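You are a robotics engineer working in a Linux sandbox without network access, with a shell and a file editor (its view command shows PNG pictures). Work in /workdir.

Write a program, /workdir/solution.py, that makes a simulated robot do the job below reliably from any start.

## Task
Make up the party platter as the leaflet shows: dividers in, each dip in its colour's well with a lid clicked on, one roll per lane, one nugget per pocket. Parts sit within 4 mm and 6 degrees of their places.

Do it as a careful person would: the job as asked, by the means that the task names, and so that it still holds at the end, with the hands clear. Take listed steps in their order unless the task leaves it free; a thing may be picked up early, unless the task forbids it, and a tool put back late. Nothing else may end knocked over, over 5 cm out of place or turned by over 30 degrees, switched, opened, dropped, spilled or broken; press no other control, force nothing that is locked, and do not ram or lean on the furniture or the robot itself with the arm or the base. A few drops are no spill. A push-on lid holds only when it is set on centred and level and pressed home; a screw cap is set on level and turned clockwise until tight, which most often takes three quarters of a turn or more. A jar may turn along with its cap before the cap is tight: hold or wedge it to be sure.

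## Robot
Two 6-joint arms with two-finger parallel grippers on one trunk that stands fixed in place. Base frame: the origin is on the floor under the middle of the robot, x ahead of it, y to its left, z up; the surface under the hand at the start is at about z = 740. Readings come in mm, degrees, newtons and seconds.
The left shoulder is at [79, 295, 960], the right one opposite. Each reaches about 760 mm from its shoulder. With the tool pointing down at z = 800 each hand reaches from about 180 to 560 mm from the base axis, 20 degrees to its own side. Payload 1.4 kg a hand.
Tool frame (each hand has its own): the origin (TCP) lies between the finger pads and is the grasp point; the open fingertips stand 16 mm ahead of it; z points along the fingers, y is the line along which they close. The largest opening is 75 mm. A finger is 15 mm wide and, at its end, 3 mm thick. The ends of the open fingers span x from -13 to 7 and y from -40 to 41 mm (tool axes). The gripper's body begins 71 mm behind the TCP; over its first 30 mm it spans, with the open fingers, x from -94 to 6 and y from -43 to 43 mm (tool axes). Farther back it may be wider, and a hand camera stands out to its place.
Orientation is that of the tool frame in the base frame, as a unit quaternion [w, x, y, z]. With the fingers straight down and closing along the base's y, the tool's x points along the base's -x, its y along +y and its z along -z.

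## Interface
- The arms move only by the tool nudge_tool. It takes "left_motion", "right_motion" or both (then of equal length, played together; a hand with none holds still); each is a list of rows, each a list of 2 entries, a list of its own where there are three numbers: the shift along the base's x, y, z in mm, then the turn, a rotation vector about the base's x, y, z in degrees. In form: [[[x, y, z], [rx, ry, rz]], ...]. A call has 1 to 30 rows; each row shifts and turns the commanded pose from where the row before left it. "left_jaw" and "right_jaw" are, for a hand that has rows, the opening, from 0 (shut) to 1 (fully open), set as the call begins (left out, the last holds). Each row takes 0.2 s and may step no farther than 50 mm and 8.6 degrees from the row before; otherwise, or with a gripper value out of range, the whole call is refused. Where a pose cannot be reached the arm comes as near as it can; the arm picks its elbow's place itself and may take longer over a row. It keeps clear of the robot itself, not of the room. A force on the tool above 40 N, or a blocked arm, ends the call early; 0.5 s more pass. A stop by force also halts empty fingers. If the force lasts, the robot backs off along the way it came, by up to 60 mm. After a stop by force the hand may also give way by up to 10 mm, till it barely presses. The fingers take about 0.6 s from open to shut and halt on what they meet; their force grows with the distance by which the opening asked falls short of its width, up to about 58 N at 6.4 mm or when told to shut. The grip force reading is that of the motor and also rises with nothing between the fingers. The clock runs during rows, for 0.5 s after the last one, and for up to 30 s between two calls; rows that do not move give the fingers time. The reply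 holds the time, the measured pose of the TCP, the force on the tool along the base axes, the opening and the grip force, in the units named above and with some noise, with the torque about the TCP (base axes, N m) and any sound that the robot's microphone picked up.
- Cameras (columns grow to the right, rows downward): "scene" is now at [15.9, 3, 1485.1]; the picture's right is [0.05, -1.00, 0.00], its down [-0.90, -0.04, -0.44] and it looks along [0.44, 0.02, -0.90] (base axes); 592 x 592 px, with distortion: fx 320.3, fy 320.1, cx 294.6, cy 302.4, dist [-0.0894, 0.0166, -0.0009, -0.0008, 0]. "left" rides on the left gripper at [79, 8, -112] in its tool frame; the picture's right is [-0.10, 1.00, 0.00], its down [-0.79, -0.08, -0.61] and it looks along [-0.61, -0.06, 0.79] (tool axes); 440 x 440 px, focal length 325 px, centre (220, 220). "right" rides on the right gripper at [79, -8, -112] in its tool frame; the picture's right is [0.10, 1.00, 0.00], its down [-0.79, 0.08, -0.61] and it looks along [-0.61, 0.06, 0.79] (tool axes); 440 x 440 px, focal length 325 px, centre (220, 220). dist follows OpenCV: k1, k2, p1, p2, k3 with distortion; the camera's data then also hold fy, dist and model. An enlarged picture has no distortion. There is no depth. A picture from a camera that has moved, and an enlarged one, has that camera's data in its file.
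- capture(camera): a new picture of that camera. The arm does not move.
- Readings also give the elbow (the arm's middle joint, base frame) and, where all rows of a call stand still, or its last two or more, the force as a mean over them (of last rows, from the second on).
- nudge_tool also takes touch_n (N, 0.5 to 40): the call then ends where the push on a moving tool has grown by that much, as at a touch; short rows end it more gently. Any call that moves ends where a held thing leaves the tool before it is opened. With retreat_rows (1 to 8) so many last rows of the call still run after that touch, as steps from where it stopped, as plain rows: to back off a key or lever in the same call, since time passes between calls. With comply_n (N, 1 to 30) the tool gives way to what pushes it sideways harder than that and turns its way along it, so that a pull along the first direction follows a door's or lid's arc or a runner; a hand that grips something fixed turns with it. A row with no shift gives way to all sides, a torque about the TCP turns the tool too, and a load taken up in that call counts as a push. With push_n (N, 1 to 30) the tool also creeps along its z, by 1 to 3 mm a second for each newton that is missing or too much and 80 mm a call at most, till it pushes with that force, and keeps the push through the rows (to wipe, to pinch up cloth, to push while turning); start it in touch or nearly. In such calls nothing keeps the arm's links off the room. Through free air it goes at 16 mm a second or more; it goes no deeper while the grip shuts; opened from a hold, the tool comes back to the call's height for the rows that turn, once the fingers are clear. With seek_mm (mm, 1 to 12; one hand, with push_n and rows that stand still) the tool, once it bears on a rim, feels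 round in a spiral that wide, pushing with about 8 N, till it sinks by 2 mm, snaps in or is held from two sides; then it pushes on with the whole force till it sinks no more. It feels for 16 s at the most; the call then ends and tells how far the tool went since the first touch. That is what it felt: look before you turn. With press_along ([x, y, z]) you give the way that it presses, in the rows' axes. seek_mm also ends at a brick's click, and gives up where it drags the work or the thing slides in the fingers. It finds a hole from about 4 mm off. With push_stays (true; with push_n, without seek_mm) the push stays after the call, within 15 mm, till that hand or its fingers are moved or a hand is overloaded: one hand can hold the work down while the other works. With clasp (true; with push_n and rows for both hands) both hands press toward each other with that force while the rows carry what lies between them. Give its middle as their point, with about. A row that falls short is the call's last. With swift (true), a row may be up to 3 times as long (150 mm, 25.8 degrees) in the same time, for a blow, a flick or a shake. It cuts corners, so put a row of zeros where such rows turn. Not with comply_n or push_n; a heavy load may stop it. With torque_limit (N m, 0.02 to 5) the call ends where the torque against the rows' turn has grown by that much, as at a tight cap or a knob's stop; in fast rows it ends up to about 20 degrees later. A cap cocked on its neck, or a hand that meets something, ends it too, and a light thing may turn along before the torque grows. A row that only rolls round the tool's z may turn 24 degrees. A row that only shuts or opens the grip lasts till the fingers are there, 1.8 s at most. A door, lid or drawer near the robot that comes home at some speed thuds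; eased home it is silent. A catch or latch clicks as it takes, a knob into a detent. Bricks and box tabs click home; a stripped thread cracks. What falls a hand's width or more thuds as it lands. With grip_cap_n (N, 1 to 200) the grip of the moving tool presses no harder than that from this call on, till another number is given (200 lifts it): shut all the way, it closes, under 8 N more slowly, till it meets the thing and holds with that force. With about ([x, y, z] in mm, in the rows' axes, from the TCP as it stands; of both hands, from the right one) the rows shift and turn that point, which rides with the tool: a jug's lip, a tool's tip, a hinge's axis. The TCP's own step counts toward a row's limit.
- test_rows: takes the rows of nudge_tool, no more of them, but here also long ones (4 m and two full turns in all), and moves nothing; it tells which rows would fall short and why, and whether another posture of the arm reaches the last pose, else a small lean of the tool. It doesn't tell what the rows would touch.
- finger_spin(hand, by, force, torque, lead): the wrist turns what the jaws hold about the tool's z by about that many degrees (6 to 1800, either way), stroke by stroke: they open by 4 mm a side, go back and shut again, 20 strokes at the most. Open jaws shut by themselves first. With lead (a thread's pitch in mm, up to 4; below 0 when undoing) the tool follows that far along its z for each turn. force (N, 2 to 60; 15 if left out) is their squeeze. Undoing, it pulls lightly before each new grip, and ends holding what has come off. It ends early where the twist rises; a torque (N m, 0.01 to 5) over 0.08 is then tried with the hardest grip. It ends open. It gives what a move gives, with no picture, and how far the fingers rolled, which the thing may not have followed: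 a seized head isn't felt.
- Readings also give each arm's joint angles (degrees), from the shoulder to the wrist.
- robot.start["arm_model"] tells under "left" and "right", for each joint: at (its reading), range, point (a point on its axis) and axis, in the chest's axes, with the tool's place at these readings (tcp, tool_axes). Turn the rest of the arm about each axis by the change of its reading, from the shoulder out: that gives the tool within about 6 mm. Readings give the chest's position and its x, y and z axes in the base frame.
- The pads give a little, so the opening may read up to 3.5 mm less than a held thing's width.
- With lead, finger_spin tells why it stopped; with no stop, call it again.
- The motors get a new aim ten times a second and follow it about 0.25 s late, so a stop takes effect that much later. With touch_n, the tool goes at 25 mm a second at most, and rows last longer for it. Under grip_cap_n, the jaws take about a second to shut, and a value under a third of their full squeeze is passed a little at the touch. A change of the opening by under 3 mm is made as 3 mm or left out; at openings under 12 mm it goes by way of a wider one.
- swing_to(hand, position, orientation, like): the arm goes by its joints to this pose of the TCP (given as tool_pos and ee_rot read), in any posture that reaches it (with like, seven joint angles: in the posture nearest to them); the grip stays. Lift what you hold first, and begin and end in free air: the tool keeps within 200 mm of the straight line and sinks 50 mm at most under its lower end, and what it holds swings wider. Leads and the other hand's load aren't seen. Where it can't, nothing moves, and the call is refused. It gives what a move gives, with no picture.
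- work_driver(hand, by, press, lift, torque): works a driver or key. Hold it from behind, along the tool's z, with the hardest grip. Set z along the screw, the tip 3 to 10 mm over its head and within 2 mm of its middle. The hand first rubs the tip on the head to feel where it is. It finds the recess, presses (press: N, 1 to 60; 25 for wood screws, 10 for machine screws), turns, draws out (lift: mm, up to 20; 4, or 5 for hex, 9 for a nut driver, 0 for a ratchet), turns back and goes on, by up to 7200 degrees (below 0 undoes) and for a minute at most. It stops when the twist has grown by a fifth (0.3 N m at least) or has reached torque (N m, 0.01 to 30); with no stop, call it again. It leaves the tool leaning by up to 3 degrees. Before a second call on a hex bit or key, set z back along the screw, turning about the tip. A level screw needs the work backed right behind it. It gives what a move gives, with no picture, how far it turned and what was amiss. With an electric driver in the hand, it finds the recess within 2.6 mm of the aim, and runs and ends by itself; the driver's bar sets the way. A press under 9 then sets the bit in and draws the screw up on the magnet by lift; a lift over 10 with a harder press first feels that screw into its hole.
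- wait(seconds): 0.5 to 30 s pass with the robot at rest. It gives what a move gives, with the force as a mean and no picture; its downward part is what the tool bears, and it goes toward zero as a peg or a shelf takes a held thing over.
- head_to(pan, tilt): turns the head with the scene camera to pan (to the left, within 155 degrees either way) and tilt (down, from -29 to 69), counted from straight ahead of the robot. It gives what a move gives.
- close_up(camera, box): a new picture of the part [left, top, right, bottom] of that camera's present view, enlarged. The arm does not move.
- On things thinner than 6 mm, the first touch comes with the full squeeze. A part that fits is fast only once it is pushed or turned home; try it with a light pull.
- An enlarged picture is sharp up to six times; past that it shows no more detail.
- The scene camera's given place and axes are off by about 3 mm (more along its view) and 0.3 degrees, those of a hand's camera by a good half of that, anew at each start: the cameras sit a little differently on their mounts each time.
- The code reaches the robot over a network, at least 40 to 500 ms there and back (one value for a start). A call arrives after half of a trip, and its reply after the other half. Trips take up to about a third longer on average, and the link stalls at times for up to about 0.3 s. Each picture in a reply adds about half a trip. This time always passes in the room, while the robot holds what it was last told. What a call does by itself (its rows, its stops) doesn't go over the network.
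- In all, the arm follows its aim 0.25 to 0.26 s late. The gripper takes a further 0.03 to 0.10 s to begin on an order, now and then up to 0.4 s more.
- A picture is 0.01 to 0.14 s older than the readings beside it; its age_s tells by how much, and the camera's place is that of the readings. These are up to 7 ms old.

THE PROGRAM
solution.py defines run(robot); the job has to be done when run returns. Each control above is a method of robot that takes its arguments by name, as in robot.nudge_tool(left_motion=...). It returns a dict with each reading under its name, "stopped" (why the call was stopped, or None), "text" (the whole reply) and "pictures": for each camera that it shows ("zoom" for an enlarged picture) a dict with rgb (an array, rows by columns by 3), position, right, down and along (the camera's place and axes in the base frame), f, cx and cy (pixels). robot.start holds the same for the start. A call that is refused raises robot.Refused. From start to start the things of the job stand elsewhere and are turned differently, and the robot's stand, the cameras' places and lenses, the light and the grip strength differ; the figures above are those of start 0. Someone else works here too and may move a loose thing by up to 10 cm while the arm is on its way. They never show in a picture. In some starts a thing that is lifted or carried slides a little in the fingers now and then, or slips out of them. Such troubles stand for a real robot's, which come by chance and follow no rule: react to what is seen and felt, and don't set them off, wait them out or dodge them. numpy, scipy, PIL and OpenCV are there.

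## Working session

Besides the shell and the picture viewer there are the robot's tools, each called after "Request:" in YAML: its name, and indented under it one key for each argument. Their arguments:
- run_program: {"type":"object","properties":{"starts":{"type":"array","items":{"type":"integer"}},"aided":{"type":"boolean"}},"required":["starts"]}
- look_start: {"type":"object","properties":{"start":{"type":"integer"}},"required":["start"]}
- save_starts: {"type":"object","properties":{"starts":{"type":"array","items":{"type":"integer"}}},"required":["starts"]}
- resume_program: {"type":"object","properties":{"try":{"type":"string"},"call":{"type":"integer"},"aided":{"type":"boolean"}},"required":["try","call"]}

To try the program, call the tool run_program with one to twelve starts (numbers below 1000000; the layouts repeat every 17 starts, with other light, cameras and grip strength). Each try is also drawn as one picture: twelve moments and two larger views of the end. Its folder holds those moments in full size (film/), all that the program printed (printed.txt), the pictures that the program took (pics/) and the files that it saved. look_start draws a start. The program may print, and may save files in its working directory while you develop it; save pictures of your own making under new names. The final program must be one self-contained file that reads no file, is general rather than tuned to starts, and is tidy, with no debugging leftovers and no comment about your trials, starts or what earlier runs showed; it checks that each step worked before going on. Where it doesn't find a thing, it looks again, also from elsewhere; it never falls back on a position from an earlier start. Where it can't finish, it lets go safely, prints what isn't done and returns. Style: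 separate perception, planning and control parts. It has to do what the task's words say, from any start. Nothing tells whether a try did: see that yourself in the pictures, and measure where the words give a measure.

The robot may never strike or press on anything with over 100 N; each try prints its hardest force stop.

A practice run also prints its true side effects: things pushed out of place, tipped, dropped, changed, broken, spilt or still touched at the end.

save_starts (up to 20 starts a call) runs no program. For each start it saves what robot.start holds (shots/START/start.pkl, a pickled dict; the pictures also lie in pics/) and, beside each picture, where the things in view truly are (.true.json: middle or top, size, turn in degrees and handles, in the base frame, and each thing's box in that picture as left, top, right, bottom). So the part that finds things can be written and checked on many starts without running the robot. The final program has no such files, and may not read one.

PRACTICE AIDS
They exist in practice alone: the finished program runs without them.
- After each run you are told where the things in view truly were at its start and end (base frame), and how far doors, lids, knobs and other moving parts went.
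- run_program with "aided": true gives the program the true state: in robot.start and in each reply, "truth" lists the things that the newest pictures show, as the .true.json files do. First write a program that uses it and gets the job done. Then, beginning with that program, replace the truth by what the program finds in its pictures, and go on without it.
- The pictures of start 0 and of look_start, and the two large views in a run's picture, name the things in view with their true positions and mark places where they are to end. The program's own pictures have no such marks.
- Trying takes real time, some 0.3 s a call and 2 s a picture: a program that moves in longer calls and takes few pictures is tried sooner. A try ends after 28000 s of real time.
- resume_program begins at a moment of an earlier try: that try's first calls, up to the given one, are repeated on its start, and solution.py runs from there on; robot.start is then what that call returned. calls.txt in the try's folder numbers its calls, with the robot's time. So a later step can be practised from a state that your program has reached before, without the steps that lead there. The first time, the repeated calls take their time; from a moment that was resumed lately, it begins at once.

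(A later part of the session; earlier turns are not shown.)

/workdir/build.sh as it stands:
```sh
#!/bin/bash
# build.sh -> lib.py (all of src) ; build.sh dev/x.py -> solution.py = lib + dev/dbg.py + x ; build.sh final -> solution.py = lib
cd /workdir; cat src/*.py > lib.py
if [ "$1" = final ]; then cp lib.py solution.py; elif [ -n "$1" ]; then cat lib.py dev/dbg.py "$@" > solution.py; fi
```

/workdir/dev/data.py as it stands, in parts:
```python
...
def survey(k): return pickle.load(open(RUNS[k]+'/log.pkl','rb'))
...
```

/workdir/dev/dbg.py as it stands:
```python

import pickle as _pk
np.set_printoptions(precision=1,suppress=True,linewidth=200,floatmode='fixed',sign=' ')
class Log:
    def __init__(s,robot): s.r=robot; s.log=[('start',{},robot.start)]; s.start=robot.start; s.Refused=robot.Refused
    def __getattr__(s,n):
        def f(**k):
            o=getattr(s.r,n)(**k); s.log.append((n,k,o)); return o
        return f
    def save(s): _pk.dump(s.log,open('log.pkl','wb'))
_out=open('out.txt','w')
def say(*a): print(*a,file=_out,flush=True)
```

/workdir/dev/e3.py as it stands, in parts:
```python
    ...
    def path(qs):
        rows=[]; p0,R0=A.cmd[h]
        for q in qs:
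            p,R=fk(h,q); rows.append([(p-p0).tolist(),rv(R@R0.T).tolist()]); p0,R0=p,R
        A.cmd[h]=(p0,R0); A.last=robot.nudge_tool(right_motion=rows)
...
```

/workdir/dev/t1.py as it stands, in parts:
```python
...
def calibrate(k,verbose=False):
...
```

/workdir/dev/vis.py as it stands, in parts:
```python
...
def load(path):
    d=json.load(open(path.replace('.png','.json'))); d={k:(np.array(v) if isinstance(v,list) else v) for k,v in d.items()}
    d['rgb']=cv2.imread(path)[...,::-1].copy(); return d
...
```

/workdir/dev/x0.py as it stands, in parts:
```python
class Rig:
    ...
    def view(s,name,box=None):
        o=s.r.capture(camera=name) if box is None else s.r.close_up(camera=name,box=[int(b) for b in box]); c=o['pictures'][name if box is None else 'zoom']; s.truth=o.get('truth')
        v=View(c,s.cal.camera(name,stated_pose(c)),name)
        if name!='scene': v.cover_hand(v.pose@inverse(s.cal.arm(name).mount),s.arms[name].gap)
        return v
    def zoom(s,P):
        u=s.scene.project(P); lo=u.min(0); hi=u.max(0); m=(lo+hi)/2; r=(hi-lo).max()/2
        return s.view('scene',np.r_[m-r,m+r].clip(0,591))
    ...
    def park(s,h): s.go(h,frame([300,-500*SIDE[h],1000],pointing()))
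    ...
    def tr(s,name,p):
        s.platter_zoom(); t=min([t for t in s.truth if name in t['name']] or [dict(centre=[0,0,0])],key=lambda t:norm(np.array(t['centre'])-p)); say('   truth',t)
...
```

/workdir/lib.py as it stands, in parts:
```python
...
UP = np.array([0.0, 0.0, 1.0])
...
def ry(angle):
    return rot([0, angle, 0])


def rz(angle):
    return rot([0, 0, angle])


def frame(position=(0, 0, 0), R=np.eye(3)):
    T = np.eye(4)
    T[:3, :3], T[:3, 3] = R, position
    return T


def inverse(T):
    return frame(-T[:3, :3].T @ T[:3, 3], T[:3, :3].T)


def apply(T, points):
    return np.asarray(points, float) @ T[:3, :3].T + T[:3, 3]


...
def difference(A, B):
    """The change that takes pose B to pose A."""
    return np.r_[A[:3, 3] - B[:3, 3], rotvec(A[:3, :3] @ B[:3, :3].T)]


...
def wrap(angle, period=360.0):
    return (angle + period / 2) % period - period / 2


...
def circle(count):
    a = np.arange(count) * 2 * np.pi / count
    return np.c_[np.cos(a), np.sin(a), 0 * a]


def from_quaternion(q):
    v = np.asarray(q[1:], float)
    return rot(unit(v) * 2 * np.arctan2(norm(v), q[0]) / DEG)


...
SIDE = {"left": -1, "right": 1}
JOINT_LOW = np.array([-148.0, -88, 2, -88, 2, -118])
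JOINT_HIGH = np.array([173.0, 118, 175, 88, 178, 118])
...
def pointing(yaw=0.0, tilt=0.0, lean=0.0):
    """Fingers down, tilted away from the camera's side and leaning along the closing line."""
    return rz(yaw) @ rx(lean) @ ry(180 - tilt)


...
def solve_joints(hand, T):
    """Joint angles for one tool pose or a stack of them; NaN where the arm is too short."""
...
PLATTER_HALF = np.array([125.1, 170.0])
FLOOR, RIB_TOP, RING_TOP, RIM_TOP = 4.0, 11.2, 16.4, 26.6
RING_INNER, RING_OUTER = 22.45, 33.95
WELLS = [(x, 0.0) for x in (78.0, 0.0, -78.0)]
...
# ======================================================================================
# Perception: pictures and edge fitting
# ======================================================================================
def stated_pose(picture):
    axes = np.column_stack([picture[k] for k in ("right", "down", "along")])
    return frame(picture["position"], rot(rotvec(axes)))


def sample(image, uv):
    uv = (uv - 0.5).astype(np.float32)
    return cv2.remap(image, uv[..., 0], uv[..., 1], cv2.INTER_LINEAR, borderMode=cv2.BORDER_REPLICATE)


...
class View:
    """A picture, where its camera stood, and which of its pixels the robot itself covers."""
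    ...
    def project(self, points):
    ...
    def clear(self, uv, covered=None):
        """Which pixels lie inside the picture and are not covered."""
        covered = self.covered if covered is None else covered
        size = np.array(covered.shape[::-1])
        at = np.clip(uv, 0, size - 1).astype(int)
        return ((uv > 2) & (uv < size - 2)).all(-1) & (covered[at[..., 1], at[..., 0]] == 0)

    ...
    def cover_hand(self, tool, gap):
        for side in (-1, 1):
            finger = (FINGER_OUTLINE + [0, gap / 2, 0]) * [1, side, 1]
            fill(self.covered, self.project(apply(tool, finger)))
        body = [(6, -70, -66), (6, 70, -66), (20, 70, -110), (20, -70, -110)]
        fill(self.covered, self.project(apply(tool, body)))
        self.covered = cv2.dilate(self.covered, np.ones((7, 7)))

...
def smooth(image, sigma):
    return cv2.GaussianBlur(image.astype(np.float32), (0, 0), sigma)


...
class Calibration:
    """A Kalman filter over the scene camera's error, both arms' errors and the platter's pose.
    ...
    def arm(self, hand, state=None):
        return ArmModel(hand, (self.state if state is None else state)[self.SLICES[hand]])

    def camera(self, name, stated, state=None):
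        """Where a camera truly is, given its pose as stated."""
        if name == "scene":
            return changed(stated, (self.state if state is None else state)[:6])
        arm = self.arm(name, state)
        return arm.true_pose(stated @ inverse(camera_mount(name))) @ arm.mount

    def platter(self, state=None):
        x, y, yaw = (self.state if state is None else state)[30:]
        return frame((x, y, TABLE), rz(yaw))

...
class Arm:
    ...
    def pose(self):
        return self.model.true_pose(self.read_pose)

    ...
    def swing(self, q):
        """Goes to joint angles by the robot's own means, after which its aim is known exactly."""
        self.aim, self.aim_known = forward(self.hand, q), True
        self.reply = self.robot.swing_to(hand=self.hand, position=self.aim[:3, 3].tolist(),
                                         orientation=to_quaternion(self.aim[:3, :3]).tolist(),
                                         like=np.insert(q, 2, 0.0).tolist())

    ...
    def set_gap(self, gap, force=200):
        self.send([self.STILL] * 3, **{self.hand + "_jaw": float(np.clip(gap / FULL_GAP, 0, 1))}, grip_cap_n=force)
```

View /workdir/tmp/m1.png

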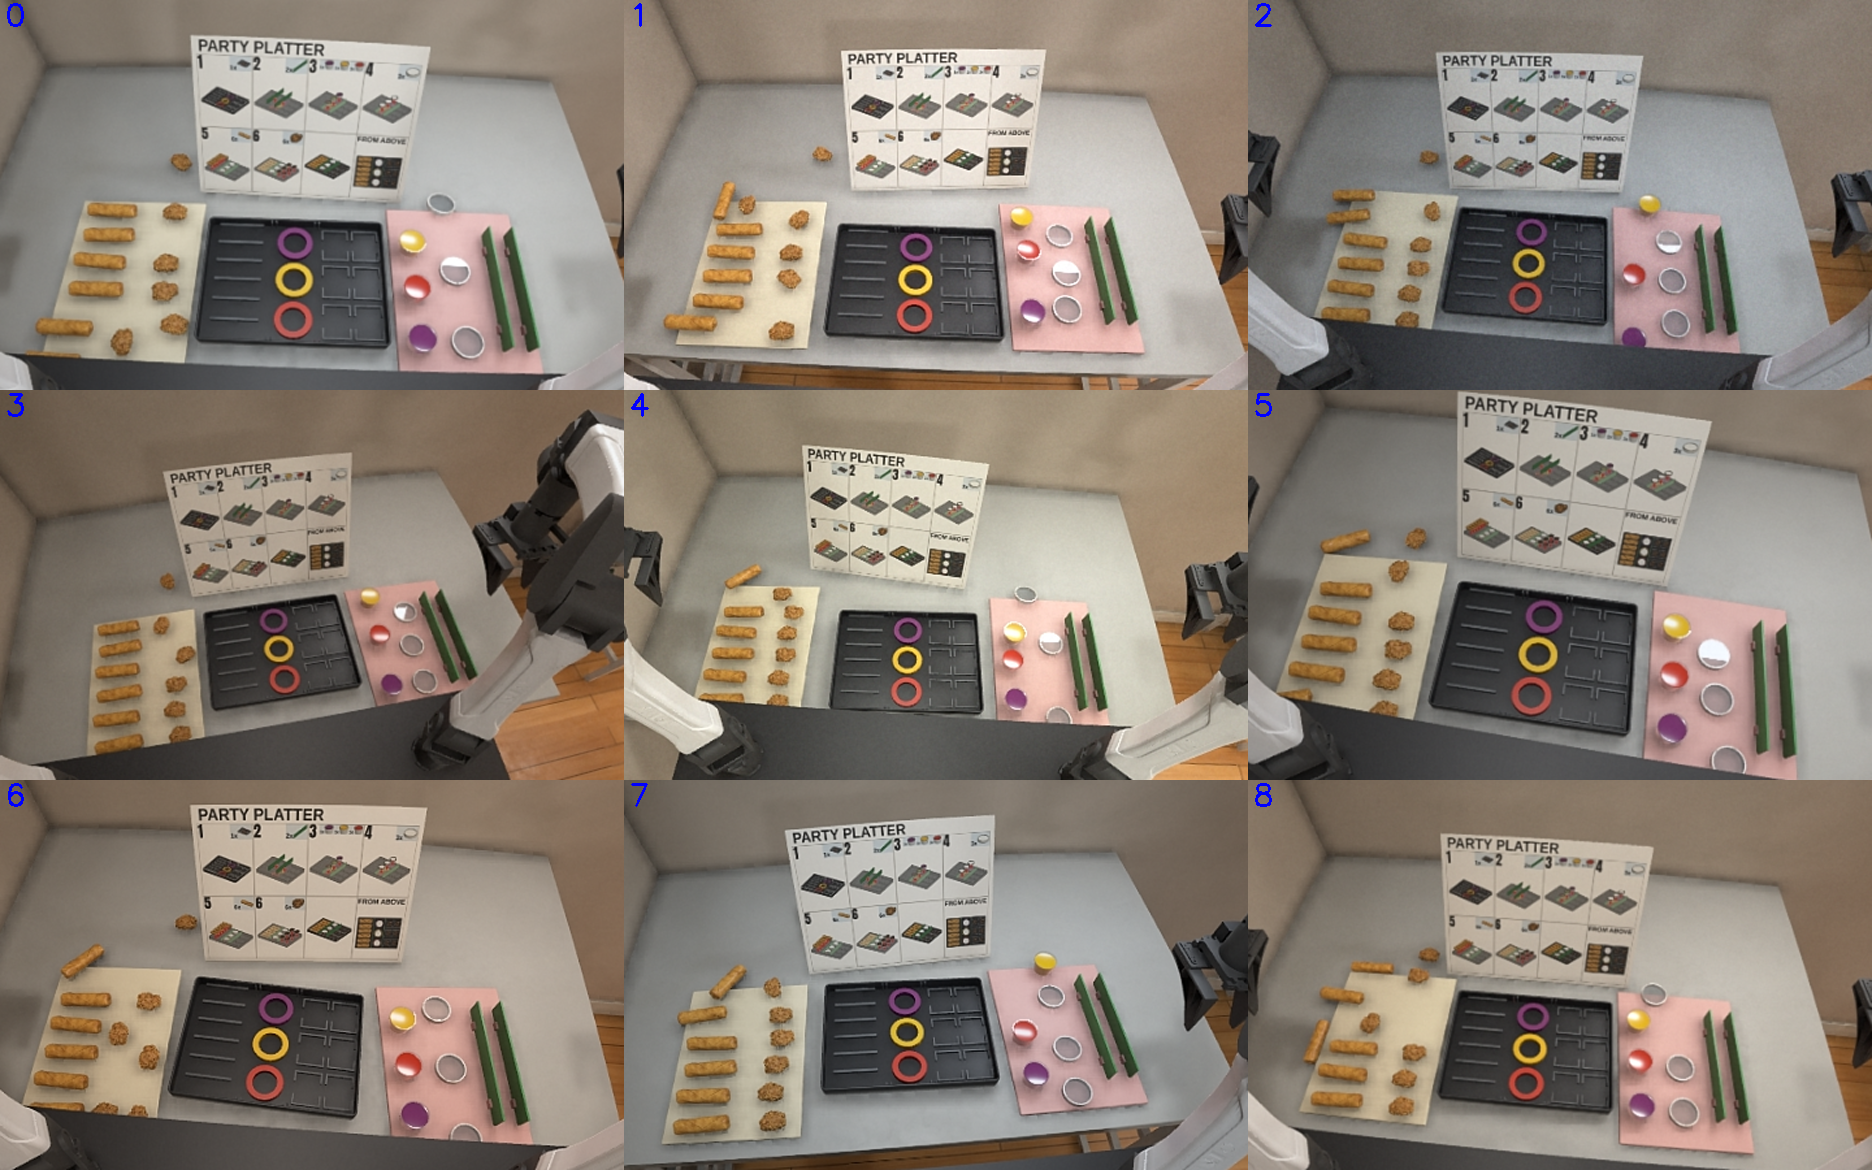

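View /workdir/tmp/m2.png

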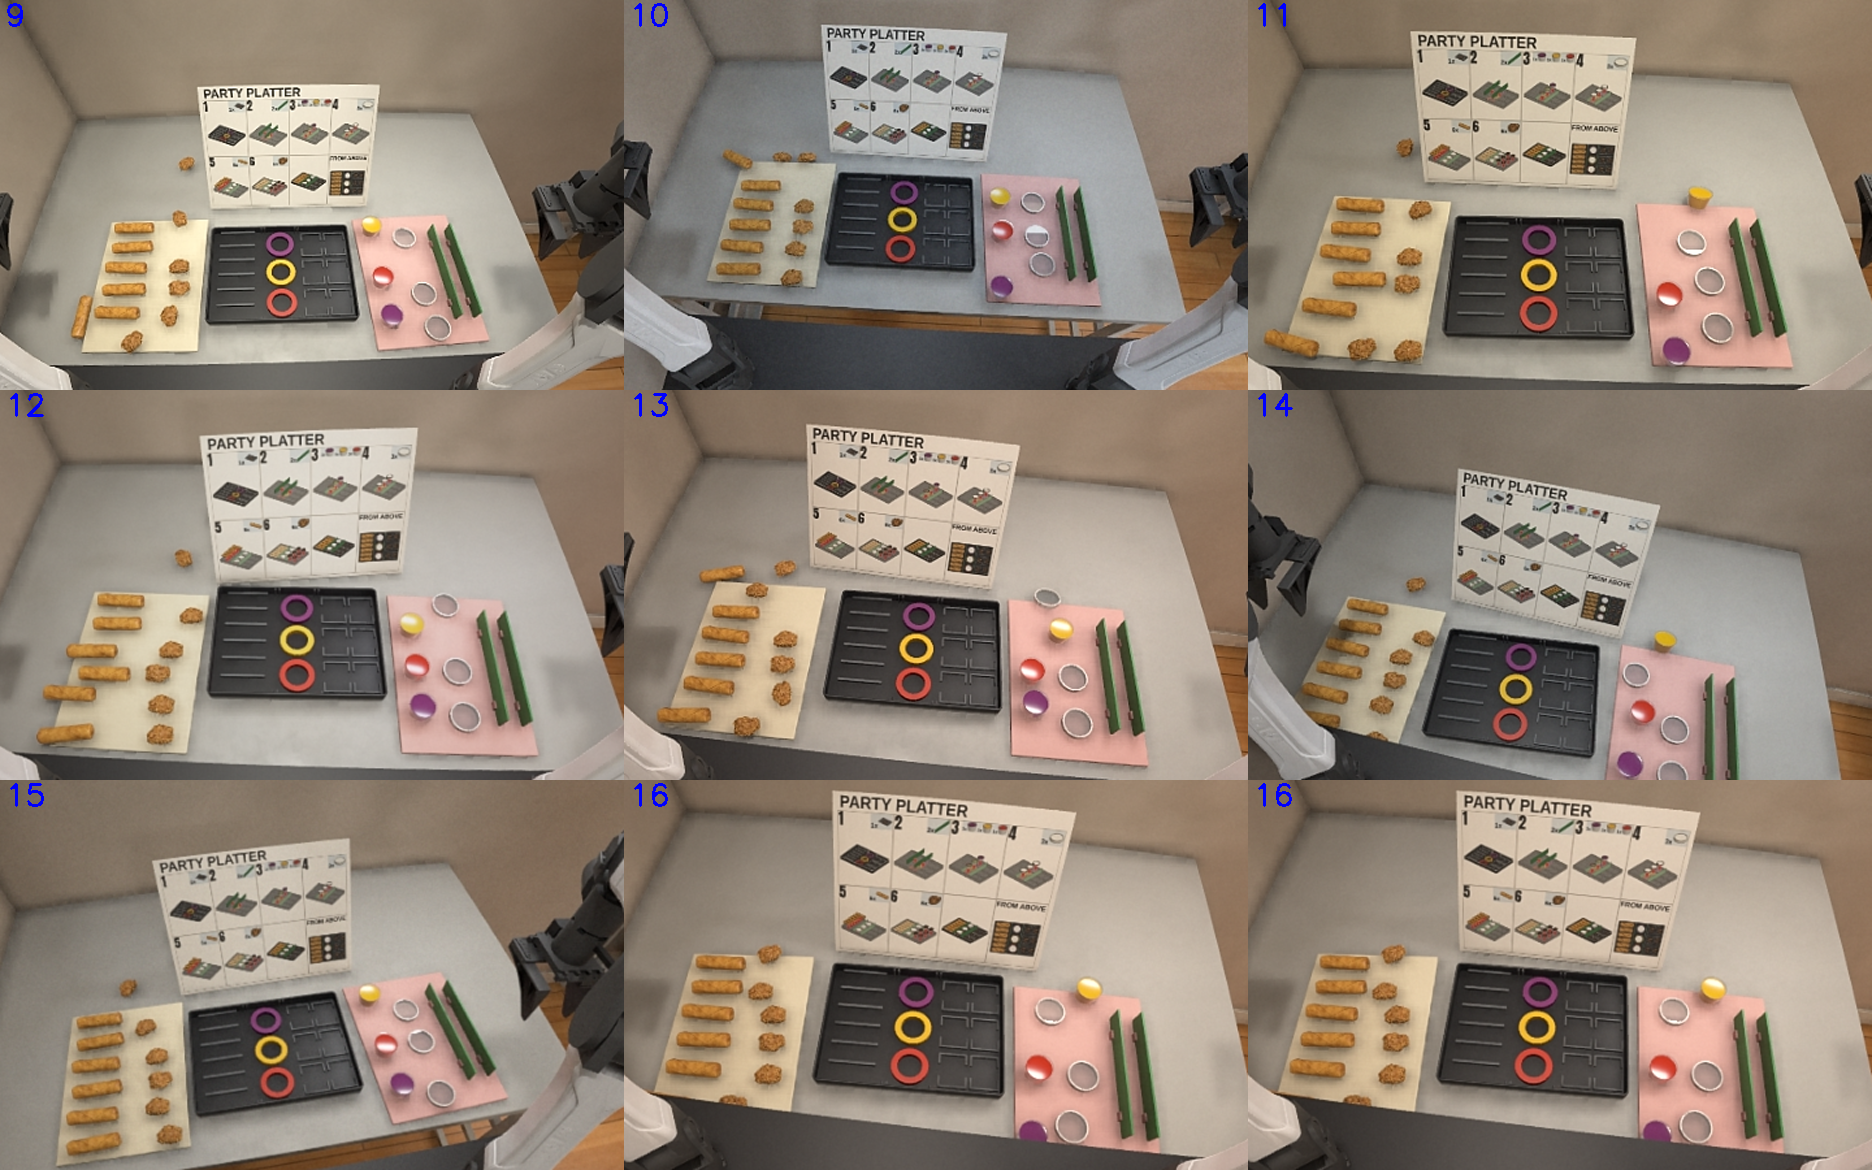

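```bash
cd /workdir; sed -i 's/FLOOR, RIB_TOP, RING_TOP, RIM_TOP = 4.0,/FLOOR, RIB_TOP, RING_TOP, RIM_TOP = 6.0,/' src/30_parts.py; ./build.sh; cat > dev/mk.py <<'E'
import sys; sys.path[:0]=['dev','.']
from t1 import *
D={}
for k in range(17):
    cal,view,P,info,err=calibrate(k)
    ir=[j for j in range(len(P)) if P[j][0]=='right']
    L=survey(k); tr={}
    for j in (0,1,2,3,4,ir[0]):
        for t in P[j][2].get('truth',[]): tr[(t['name'],tuple(t['centre']))]=t
    D[k]=dict(state=cal.state,cov=cal.covariance,pics=[(P[j][0],P[j][1]) for j in range(len(P))],ir=ir[0],truth=list(tr.values()))
pickle.dump(D,open('tmp/D.pkl','wb'))
E
python3 dev/mk.py; cat > dev/ds.py <<'E'
import sys; sys.path[:0]=['dev','.']
from lib import *; import pickle,time
from PIL import Image
np.set_printoptions(precision=2,suppress=True,linewidth=200,floatmode='fixed',sign=' ')
D=pickle.load(open('/workdir/tmp/D.pkl','rb'))
def cal_of(k):
    c=Calibration(); c.state=D[k]['state'].copy(); c.covariance=D[k]['cov'].copy(); return c
def view(k,i):
    if i=='r': i=D[k]['ir']
    nm,c=D[k]['pics'][i]; nm='scene' if nm=='zoom' else nm; cal=cal_of(k)
    v=View(c,cal.camera(nm,stated_pose(c)),nm)
    if nm!='scene': v.cover_hand(v.pose@inverse(cal.arm(nm).mount),75)
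    return v
def truth(k,s): return [t for t in D[k]['truth'] if s in t['name']]
def mont(ims,cols,name):
    h=max(i.shape[0] for i in ims); w=max(i.shape[1] for i in ims); M=np.zeros((h*((len(ims)-1)//cols+1),w*cols,3),np.uint8)
    for n,i in enumerate(ims):
        i=np.clip(i,0,255).astype(np.uint8); i=i if i.ndim==3 else np.dstack([i]*3); M[n//cols*h:n//cols*h+i.shape[0],n%cols*w:n%cols*w+i.shape[1]]=i
    Image.fromarray(M).save('/workdir/tmp/'+name+'.png')
E
cat > tmp/q.py <<'E'
import sys; sys.path[:0]=['dev']
from ds import *
def hs(c):
    c=np.asarray(c,np.float32).reshape(1,-1,3)/255; h=cv2.cvtColor(c,cv2.COLOR_RGB2HSV)[0]; return wrap(h[:,0]),h[:,1],h[:,2]
def px(v,P):
    u=v.project(P); u=u[v.clear(u)]
    return sample(smooth(v.rgb,.8),u[None])[0] if len(u) else np.zeros((1,3))
def st(c): h,s,v=hs(c); return '%4.0f..%4.0f s%.2f'%(*np.percentile(h,[10,90]),np.median(s))
for k in range(17):
    T=cal_of(k).platter(); v=view(k,1); out=[st(px(v,apply(T,np.r_[w,RING_TOP]+circle(30)*28))) for w in WELLS]
    disc=np.vstack([circle(12)*r for r in(3,6,9)])
    for vv in (view(k,2),view(k,4)):
        for s in('roll','nugget'): out.append(st(px(vv,np.vstack([t['centre']+disc for t in truth(k,s) if t['centre'][0]>230]))))
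    out.append(st(px(view(k,3),truth(k,'chilli')[0]['centre']+UP*11+disc*2)))
    print('%2d'%k,' | '.join(out))
for k in range(17): print(k,cal_of(k).state[30:].round(),[(int(t['centre'][0]),int(t['yaw'])) for t in truth(k,'nugget')],truth(k,'party')[0]['yaw'],len(truth(k,'roll')),set(t['name'] for t in D[k]['truth']) if k==0 else '')
ims=[]
for k in (0,5,6,13): ims+=[view(k,i).rgb if i in(4,'r') else cv2.resize(view(k,i).rgb,(440,440),interpolation=cv2.INTER_AREA) for i in (2,4,3,'r')]
mont(ims,4,'m1')
E
python3 tmp/q.py
```

```text
 0  -53.. -52 s0.45 |   50..  52 s0.56 |    4..   4 s0.56 |   34..  36 s0.65 |   30..  33 s0.59 |   23..  32 s0.71 |   27..  30 s0.57 |  -15..   7 s0.64
 1  -48.. -46 s0.47 |   56..  57 s0.50 |    4..   5 s0.60 |   32..  35 s0.67 |   29..  32 s0.61 |   34..  35 s0.71 |   31..  32 s0.56 |   -8..   5 s0.40
 2  -60.. -58 s0.45 |   49..  51 s0.63 |    2..   3 s0.57 |   34..  36 s0.65 |   30..  33 s0.57 |   32..  34 s0.68 |   28..  32 s0.57 |  -32..   6 s0.62
 3  -39.. -38 s0.48 |   44..  45 s0.73 |    6..   6 s0.65 |   33..  37 s0.28 |   33..  39 s0.25 |   31..  34 s0.67 |    0..   0 s0.00 |   10..  12 s0.30
 4  -44.. -42 s0.47 |   57..  58 s0.51 |    7..   7 s0.57 |   34..  36 s0.68 |   31..  33 s0.63 |   32..  34 s0.72 |   29..  33 s0.61 |    6..  28 s0.63
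 5  -49.. -48 s0.47 |   48..  49 s0.62 |    4..   5 s0.59 |   34..  35 s0.67 |   30..  32 s0.60 |   32..  35 s0.70 |   29..  33 s0.56 |  -19..   7 s0.66
 6  -38.. -37 s0.50 |   45..  46 s0.65 |    6..   6 s0.64 |   32..  33 s0.71 |   28..  30 s0.65 |   32..  34 s0.73 |   29..  31 s0.63 |    5..   9 s0.75
 7  -55.. -54 s0.46 |   49..  50 s0.67 |    4..   5 s0.63 |   35..  36 s0.65 |   29..  33 s0.59 |   33..  34 s0.70 |   29..  33 s0.56 |  -58..   3 s0.28
 8  -42.. -41 s0.50 |   47..  47 s0.70 |    6..   7 s0.69 |   32..  34 s0.70 |   29..  31 s0.64 |   27..  32 s0.72 |   26..  28 s0.62 |    4..   8 s0.58
 9  -41.. -40 s0.48 |   48..  49 s0.70 |    7..   7 s0.64 |   33..  35 s0.69 |   29..  32 s0.63 |   33..  35 s0.71 |   30..  33 s0.61 |    1..   7 s0.57
10  -59.. -57 s0.47 |   52..  53 s0.59 |    3..   5 s0.64 |   35..  37 s0.63 |   30..  34 s0.56 |   32..  33 s0.68 |   29..  32 s0.52 |  -64..   5 s0.50
11  -38.. -37 s0.48 |   47..  49 s0.70 |    7..   7 s0.65 |   33..  34 s0.71 |   28..  32 s0.65 |   30..  33 s0.74 |   29..  31 s0.63 |    6..  27 s0.64
12  -43.. -42 s0.48 |   52..  53 s0.44 |    6..   7 s0.60 |   34..  37 s0.68 |   29..  33 s0.62 |   33..  34 s0.72 |   30..  35 s0.58 |  -28..   7 s0.47
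13  -39.. -38 s0.50 |   48..  49 s0.66 |    6..   6 s0.68 |   31..  33 s0.70 |   27..  30 s0.65 |   33..  34 s0.72 |   29..  32 s0.58 |    4..  36 s0.51
14  -48.. -48 s0.48 |   47..  48 s0.68 |    4..   5 s0.60 |   34..  35 s0.68 |   29..  32 s0.61 |   33..  35 s0.67 |   29..  34 s0.53 |   -5..   7 s0.72
15  -44.. -43 s0.48 |   46..  47 s0.69 |    5..   6 s0.65 |   33..  34 s0.68 |   29..  32 s0.62 |   32..  35 s0.69 |   28..  32 s0.56 |   -3..   7 s0.42
16  -37.. -36 s0.50 |   47..  49 s0.65 |    6..   7 s0.67 |   32..  33 s0.71 |   28..  30 s0.65 |   31..  33 s0.73 |   27..  31 s0.60 |    5..  22 s0.72
0 [349.00 -16.00   0.00] [(217, -3), (254, -100), (316, 92), (374, -87), (626, -133), (490, -94)] -90.0 6 {'party platter', 'golden nugget', 'chilli dip cup', 'platter divider', 'golden spring roll'}
1 [408.00 -14.00   0.00] [(287, -84), (401, -124), (584, 2), (461, -86), (548, 143), (753, 60)] -90.0 6 
2 [351.00  33.00  -0.00] [(200, -85), (258, -96), (316, 92), (374, -87), (462, 19), (628, 85)] -90.0 6 
3 [330.00 -69.00  -1.00] [(200, -85), (258, -96), (316, 92), (388, -63), (617, 11), (479, 156)] -91.0 6 
4 [ 317.00   21.00    2.00] [(193, -83), (251, -94), (309, 94), (367, -85), (425, 88), (479, 97)] -88.0 6 
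5 [ 342.00   49.00    1.00] [(192, -81), (249, -92), (307, 96), (365, -83), (472, -7), (563, 159)] -89.0 6 
6 [346.00  45.00  -3.00] [(187, -88), (183, 169), (302, 177), (346, -175), (419, 88), (632, -89)] -93.0 6 
7 [463.00 -54.00  -1.00] [(292, -86), (350, -97), (408, 91), (468, 89), (524, 85), (598, 11)] -91.0 6 
8 [400.00  33.00  -0.00] [(250, -85), (308, -96), (366, 92), (429, 159), (633, -97), (562, 83)] -90.0 6 
9 [401.00 -16.00   0.00] [(237, 138), (294, -1), (362, 92), (420, -87), (564, -162), (768, 137)] -90.0 6 
10 [ 449.00   34.00    0.00] [(286, -74), (358, -96), (416, 92), (474, -87), (632, -92), (630, 89)] -90.0 6 
11 [385.00  -7.00   1.00] [(226, -81), (225, 108), (354, 90), (412, -89), (525, -63), (702, -4)] -89.0 6 
12 [440.00 -23.00   1.00] [(233, -86), (291, -97), (354, 89), (407, -88), (489, -84), (654, -153)] -89.0 6 
13 [ 418.00   21.00    1.00] [(217, 99), (289, 15), (351, 93), (409, -86), (600, 116), (526, -91)] -89.0 6 
14 [ 352.00  108.00    5.00] [(178, -97), (254, -94), (312, 94), (370, -85), (428, -101), (579, 125)] -85.0 6 
15 [449.00 -67.00  -0.00] [(296, -96), (358, -96), (416, 92), (474, -87), (554, -66), (683, -34)] -90.0 6 
16 [ 376.00   31.00    2.00] [(184, 95), (249, -83), (312, 96), (369, -83), (417, -81), (507, 121)] -88.0 6 
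```

View /workdir/tmp/m1.png

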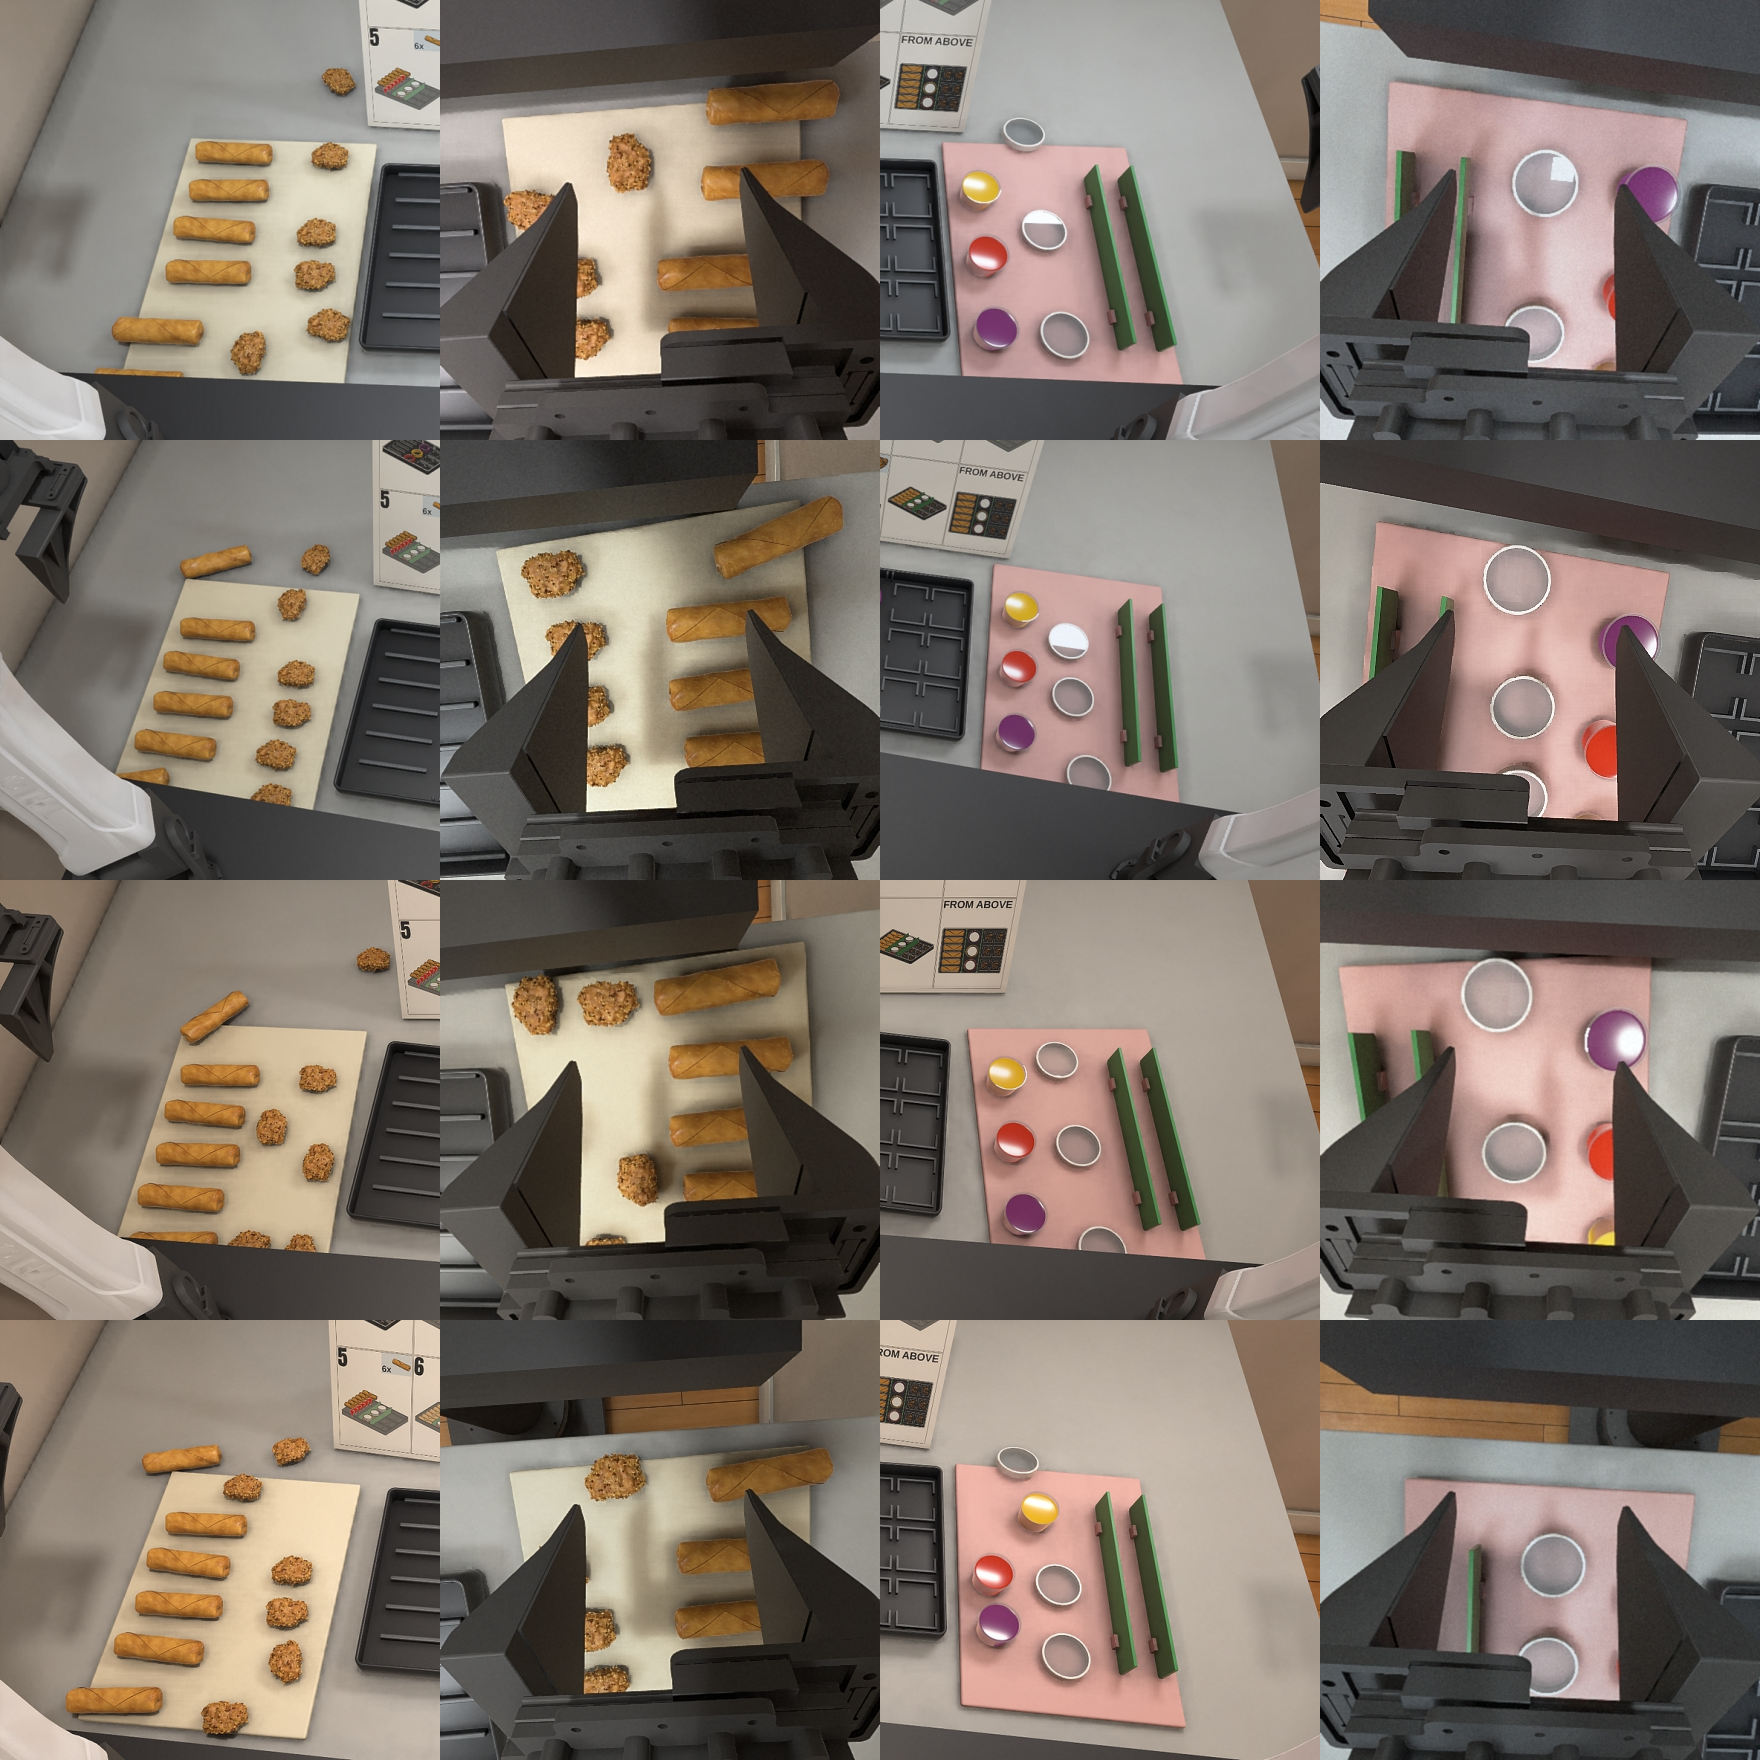

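```bash
cd /workdir; time python3 dev/a4.py | head -30; cat > tmp/q.py <<'E'
import sys; sys.path[:0]=['dev']
from ds import *
ims=[cv2.resize(np.array(Image.open('runs/013_start6/film/'+f))[...,:3],None,fx=1,fy=1) for f in ('01_20s.png','03_63s.png','08_241s.png','10_359s.png')]
print(ims[0].shape); mont(ims,2,'m1')
E
python3 tmp/q.py
```

```text
90
334 [165.1 867.3 805.1   6.7  26.1 -12.4  19.6 -91.8   6.9 -87.9 -24.8  28.4  78.  912.9  13.8   3.9]
335 [164.2 868.8 793.9   6.2  27.4 -13.2  18.9 -93.7   7.9 -96.4 -26.   35.4  79.2 907.2  12.7   9.8]
344 [165.9 863.1 814.8   8.5  23.1  -9.   20.8 -91.1   5.1 -83.7 -20.1  34.1  79.4 907.1  12.6   9.9]
346 [161.8 872.2 798.2  -6.2  30.7 -17.   23.4 -92.1   8.2 -84.2 -28.8  36.   77.7 915.5  14.    1.1]
[-14.8  -9.6  -5.1   0.2   5.7  29.8  46. ] [13  5 64  0  8]
1 830 230.0 33.4 2 [ 5.6 -8.3 -0.7] [ -0.1   0.8 -10. ]
1 760 214.0 12.5 2 [ 2.4 -8.6 -4.6] [-4.3  3.3 -8.4]
1 775 198.0 28.7 0 [-9.3 -3.6 -1.1] [-0.1  3.2 -9.5]
1 830 185.0 -14.8 2 [-9.3  2.9  2.3] [-3.  -2.3 -9.3]
1 830 219.0 7.7 2 [1.1 9.5 3. ] [-1.8  3.2 -9.3]
1 830 211.0 7.6 2 [-3.5  9.2  1.9] [-0.9  1.7 -9.8]
1 800 227.0 -9.3 0 [-9.7 -0.8 -2.4] [ 2.2  2.1 -9.5]
1 800 190.0 -10.8 2 [-8.6 -4.4  2.5] [-4.   2.7 -8.8]
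1 775 229.0 -7.2 2 [-1.7  9.8  0.6] [ -0.2   0.6 -10. ]
1 830 216.0 6.2 2 [ 0.4  9.8 -1.7] [-0.6 -1.7 -9.8]
1 760 251.0 -8.9 0 [-9.2 -3.8 -0.7] [  0.5   0.5 -10. ]
0.4 775 197.0 46.0 0 [-8.9  4.2 -1.8] [ 1.3 -1.5 -9.8]
0.4 830 182.0 -6.0 2 [-9.1  3.3  2.7] [-2.7  0.4 -9.6]
0.4 775 230.0 14.9 1 [-3.4 -9.3 -1.1] [ 4.1 -0.5 -9.1]
0.4 775 191.0 26.3 0 [-9.8  1.6 -0.8] [ 0.4 -2.6 -9.6]
(400, 640, 3)
real	0m44.237s
user	0m43.947s
sys	0m0.087s
```

View /workdir/tmp/m1.png

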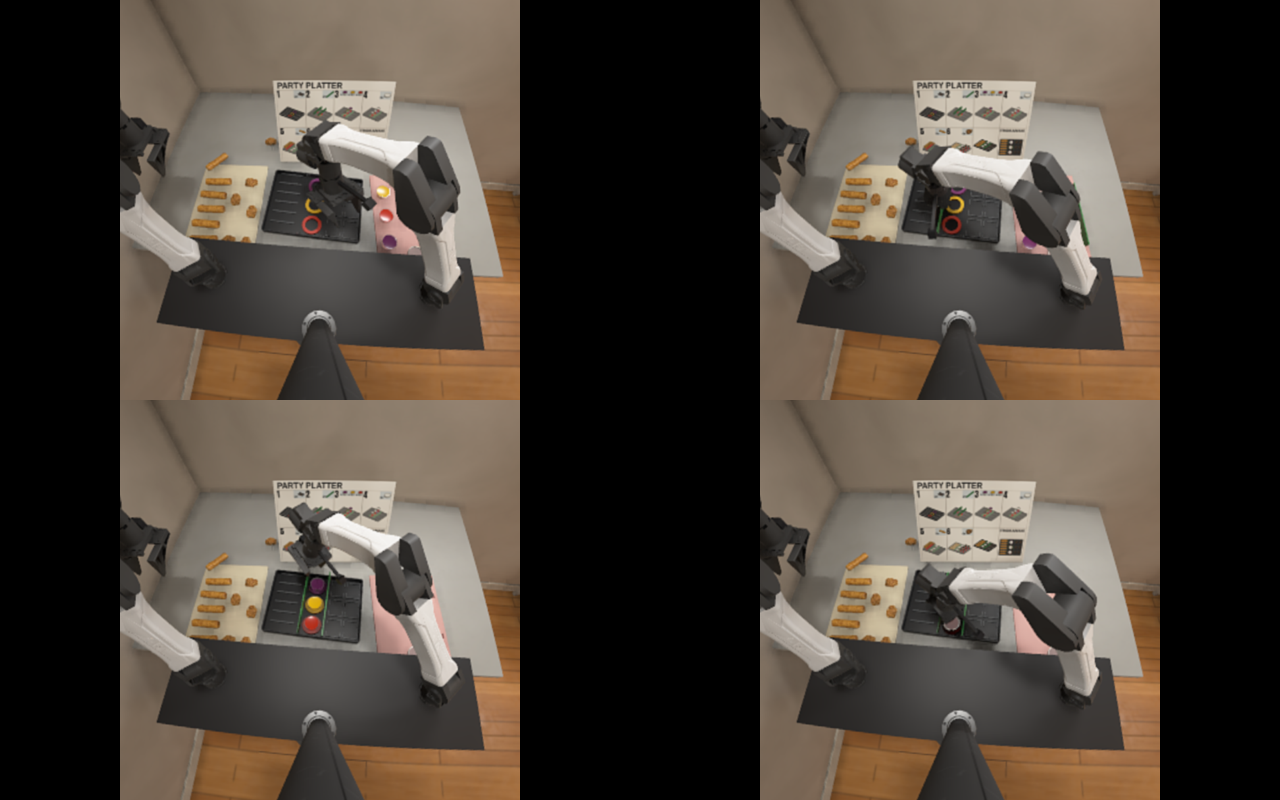

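```bash
cd /workdir; cat > dev/x3.py <<'E'
def run(robot):
    robot=Log(robot); G=Rig(robot); rng=np.random.default_rng(1); out=[]
    try:
        for h in SIDE: G.park(h); G.arms[h].swing(G.arms[h].joints)
        a=G.arms['left']; b=G.arms['right']
        G.scene=G.view('scene')
        # side views of the left hand from the right hand's camera and the head
        for R in (pointing(0,0),pointing(-90,0)):
            a.swing(solve_joints('left',frame((330,110,880),R)))
            Rb=rz(90)@ry(90+37.5)@rz(0); 
            q=solve_joints('right',frame((330,-130,930),pointing(75,45))); b.swing(q)
            G.view('right'); G.zoom([(200,0,860),(460,220,1100),(200,220,1100),(460,0,860)])
        b.swing(solve_joints('right',frame([300,-500,1000],pointing())))
        S=frame((330,300,900),pointing()); a.swing(solve_joints('left',S))
        for jaw in (0.5,0.7,1.0):
            a.set_gap(jaw*75); n=0
            while n<220:
                R=pointing(rng.uniform(-100,100),rng.uniform(-35,25),rng.uniform(-40,40)); y=rng.uniform(190,420); z=rng.choice([768,768,768,785,810,840])
                Q=np.array([solve_joints('left',frame((x,y,z),R)) for x in (290,230,170)])
                if not ((Q>JOINT_LOW+3)&(Q<JOINT_HIGH-3)).all(): continue
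                n+=1; A=frame((290,y,z),R)
                t=robot.r.test_rows(left_motion=[difference(A,S).reshape(2,3).tolist(),[[-150,0,0],[0,0,0]]])['text']; out.append((jaw,R,y,z,t))
        _pk.dump(out,open('T.pkl','wb'))
    finally: robot.save()
E
./build.sh dev/x0.py dev/x3.py
```

```text
(no output)
```

Request:
run_program:
  starts: [7]

```text
start 7: the program ran to its end; ended at 200 s after 678 calls; force stops 0; side effects: none; picture: runs/014_start7/film.png
truly, at the start (base frame, mm): party platter middle [463.0, -53.0, 755.0], turned -91.0 degrees; platter divider middle [445.0, -443.0, 767.0], turned -90.0 degrees; platter divider middle [445.0, -489.0, 767.0], turned -90.0 degrees; golden spring roll middle [293.0, 340.0, 760.0], turned -88.0 degrees; golden spring roll middle [351.0, 346.0, 760.0], turned -93.0 degrees; golden spring roll middle [409.0, 339.0, 760.0], turned -90.0 degrees; golden spring roll middle [467.0, 345.0, 760.0], turned -94.0 degrees; golden spring roll middle [539.0, 376.0, 760.0], turned 96.0 degrees; golden nugget middle [292.0, 209.0, 759.0], turned -86.0 degrees; golden nugget middle [350.0, 217.0, 759.0], turned -97.0 degrees; golden nugget middle [408.0, 208.0, 759.0], turned 91.0 degrees; golden nugget middle [468.0, 201.0, 759.0], turned 89.0 degrees; golden nugget middle [524.0, 207.0, 759.0], turned 85.0 degrees; golden nugget middle [598.0, 230.0, 759.0], turned 11.0 degrees; chilli dip cup middle [435.0, -289.0, 764.0], turned -90.0 degrees; mustard dip cup middle [613.0, -379.0, 764.0], turned 40.0 degrees
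truly, at the end (base frame, mm): party platter middle [463.0, -53.0, 755.0], turned -91.0 degrees; platter divider middle [445.0, -443.0, 767.0], turned -90.0 degrees; platter divider middle [445.0, -489.0, 767.0], turned -90.0 degrees; golden spring roll middle [293.0, 340.0, 760.0], turned -88.0 degrees; golden spring roll middle [351.0, 346.0, 760.0], turned -93.0 degrees; golden spring roll middle [409.0, 339.0, 760.0], turned -90.0 degrees; golden spring roll middle [467.0, 345.0, 760.0], turned -94.0 degrees; golden spring roll middle [539.0, 376.0, 760.0], turned 96.0 degrees; golden spring roll middle [626.0, 333.0, 758.0], turned 151.0 degrees; golden nugget middle [292.0, 209.0, 759.0], turned -86.0 degrees; golden nugget middle [350.0, 217.0, 759.0], turned -97.0 degrees; golden nugget middle [408.0, 208.0, 759.0], turned 91.0 degrees; golden nugget middle [468.0, 201.0, 759.0], turned 89.0 degrees; golden nugget middle [524.0, 207.0, 759.0], turned 85.0 degrees; golden nugget middle [598.0, 230.0, 759.0], turned 11.0 degrees; chilli dip cup middle [435.0, -289.0, 764.0], turned -90.0 degrees
```

```bash
cd /workdir; cat > tmp/q.py <<'E'
import sys; sys.path[:0]=['dev']
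from ds import *; import re,collections
L=pickle.load(open('runs/014_start7/log.pkl','rb')); ims=[]
for i,(n,k,o) in enumerate(L):
    if n in('capture','close_up'):
        for nm,c in o['pictures'].items():
            if nm=='scene': continue
            v=View(c,stated_pose(c),nm); r=[x for x in L[:i] if 'left_tool_pos' in x[2]][-1][2]; T=frame(r['left_tool_pos'],from_quaternion(r['left_ee_rot']))
            s=700/v.rgb.shape[0]; im=cv2.resize(np.clip(255*(v.rgb/255)**.6,0,255).astype(np.uint8),(700,700),interpolation=cv2.INTER_CUBIC)
            for x in range(-100,141,20):
                for z in range(-220,21,20):
                    u=v.project(apply(T,(x,8,z)))*s; cv2.circle(im,tuple(u.astype(int)),2,(255,0,0) if x%100==0 or z%100==0 else (0,255,255),-1)
            ims.append(im)
mont(ims,2,'m1')
T=pickle.load(open('runs/014_start7/T.pkl','rb')); print(collections.Counter(re.sub(r'[\d.]+ mm and [\d.]+','#',t[-1])[:190] for t in T).most_common(8))
E
python3 tmp/q.py
```

```text
[("left hand would fall short: row 2 (row 2: the arm would meet the robot's body; short by # degrees; no clear posture reaches the last pose from here)", 644), ("left hand would fall short: row 1, 2 (row 1: the arm would meet the robot's body; short by # degrees; no clear posture reaches the last pose from here)", 8), ("left hand would fall short: row 2 (row 2: the arm would meet the robot's body; short by # degrees; no clear posture reaches the last pose from here; it does with the tool turned by [-10.0, 2", 2), ("left hand would fall short: row 2 (row 2: the arm would meet the robot's body; short by # degrees; no clear posture reaches the last pose from here; it does with the tool turned by [8.0, 28.", 1), ("left hand would fall short: row 2 (row 2: the arm would meet the robot's body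; short by # degrees; no clear posture reaches the last pose from here; it does with the tool turned by [-30.0, 3", 1), ("left hand would fall short: row 2 (row 2: the arm would meet the robot's body; short by # degrees; no clear posture reaches the last pose from here; it does with the tool turned by [-28.0, 1", 1), ('every row is in reach', 1), ("left hand would fall short: row 2 (row 2: the arm would meet the robot's body; short by # degrees; no clear posture reaches the last pose from here; it does with the tool turned by [-2.0, 30", 1)]
```

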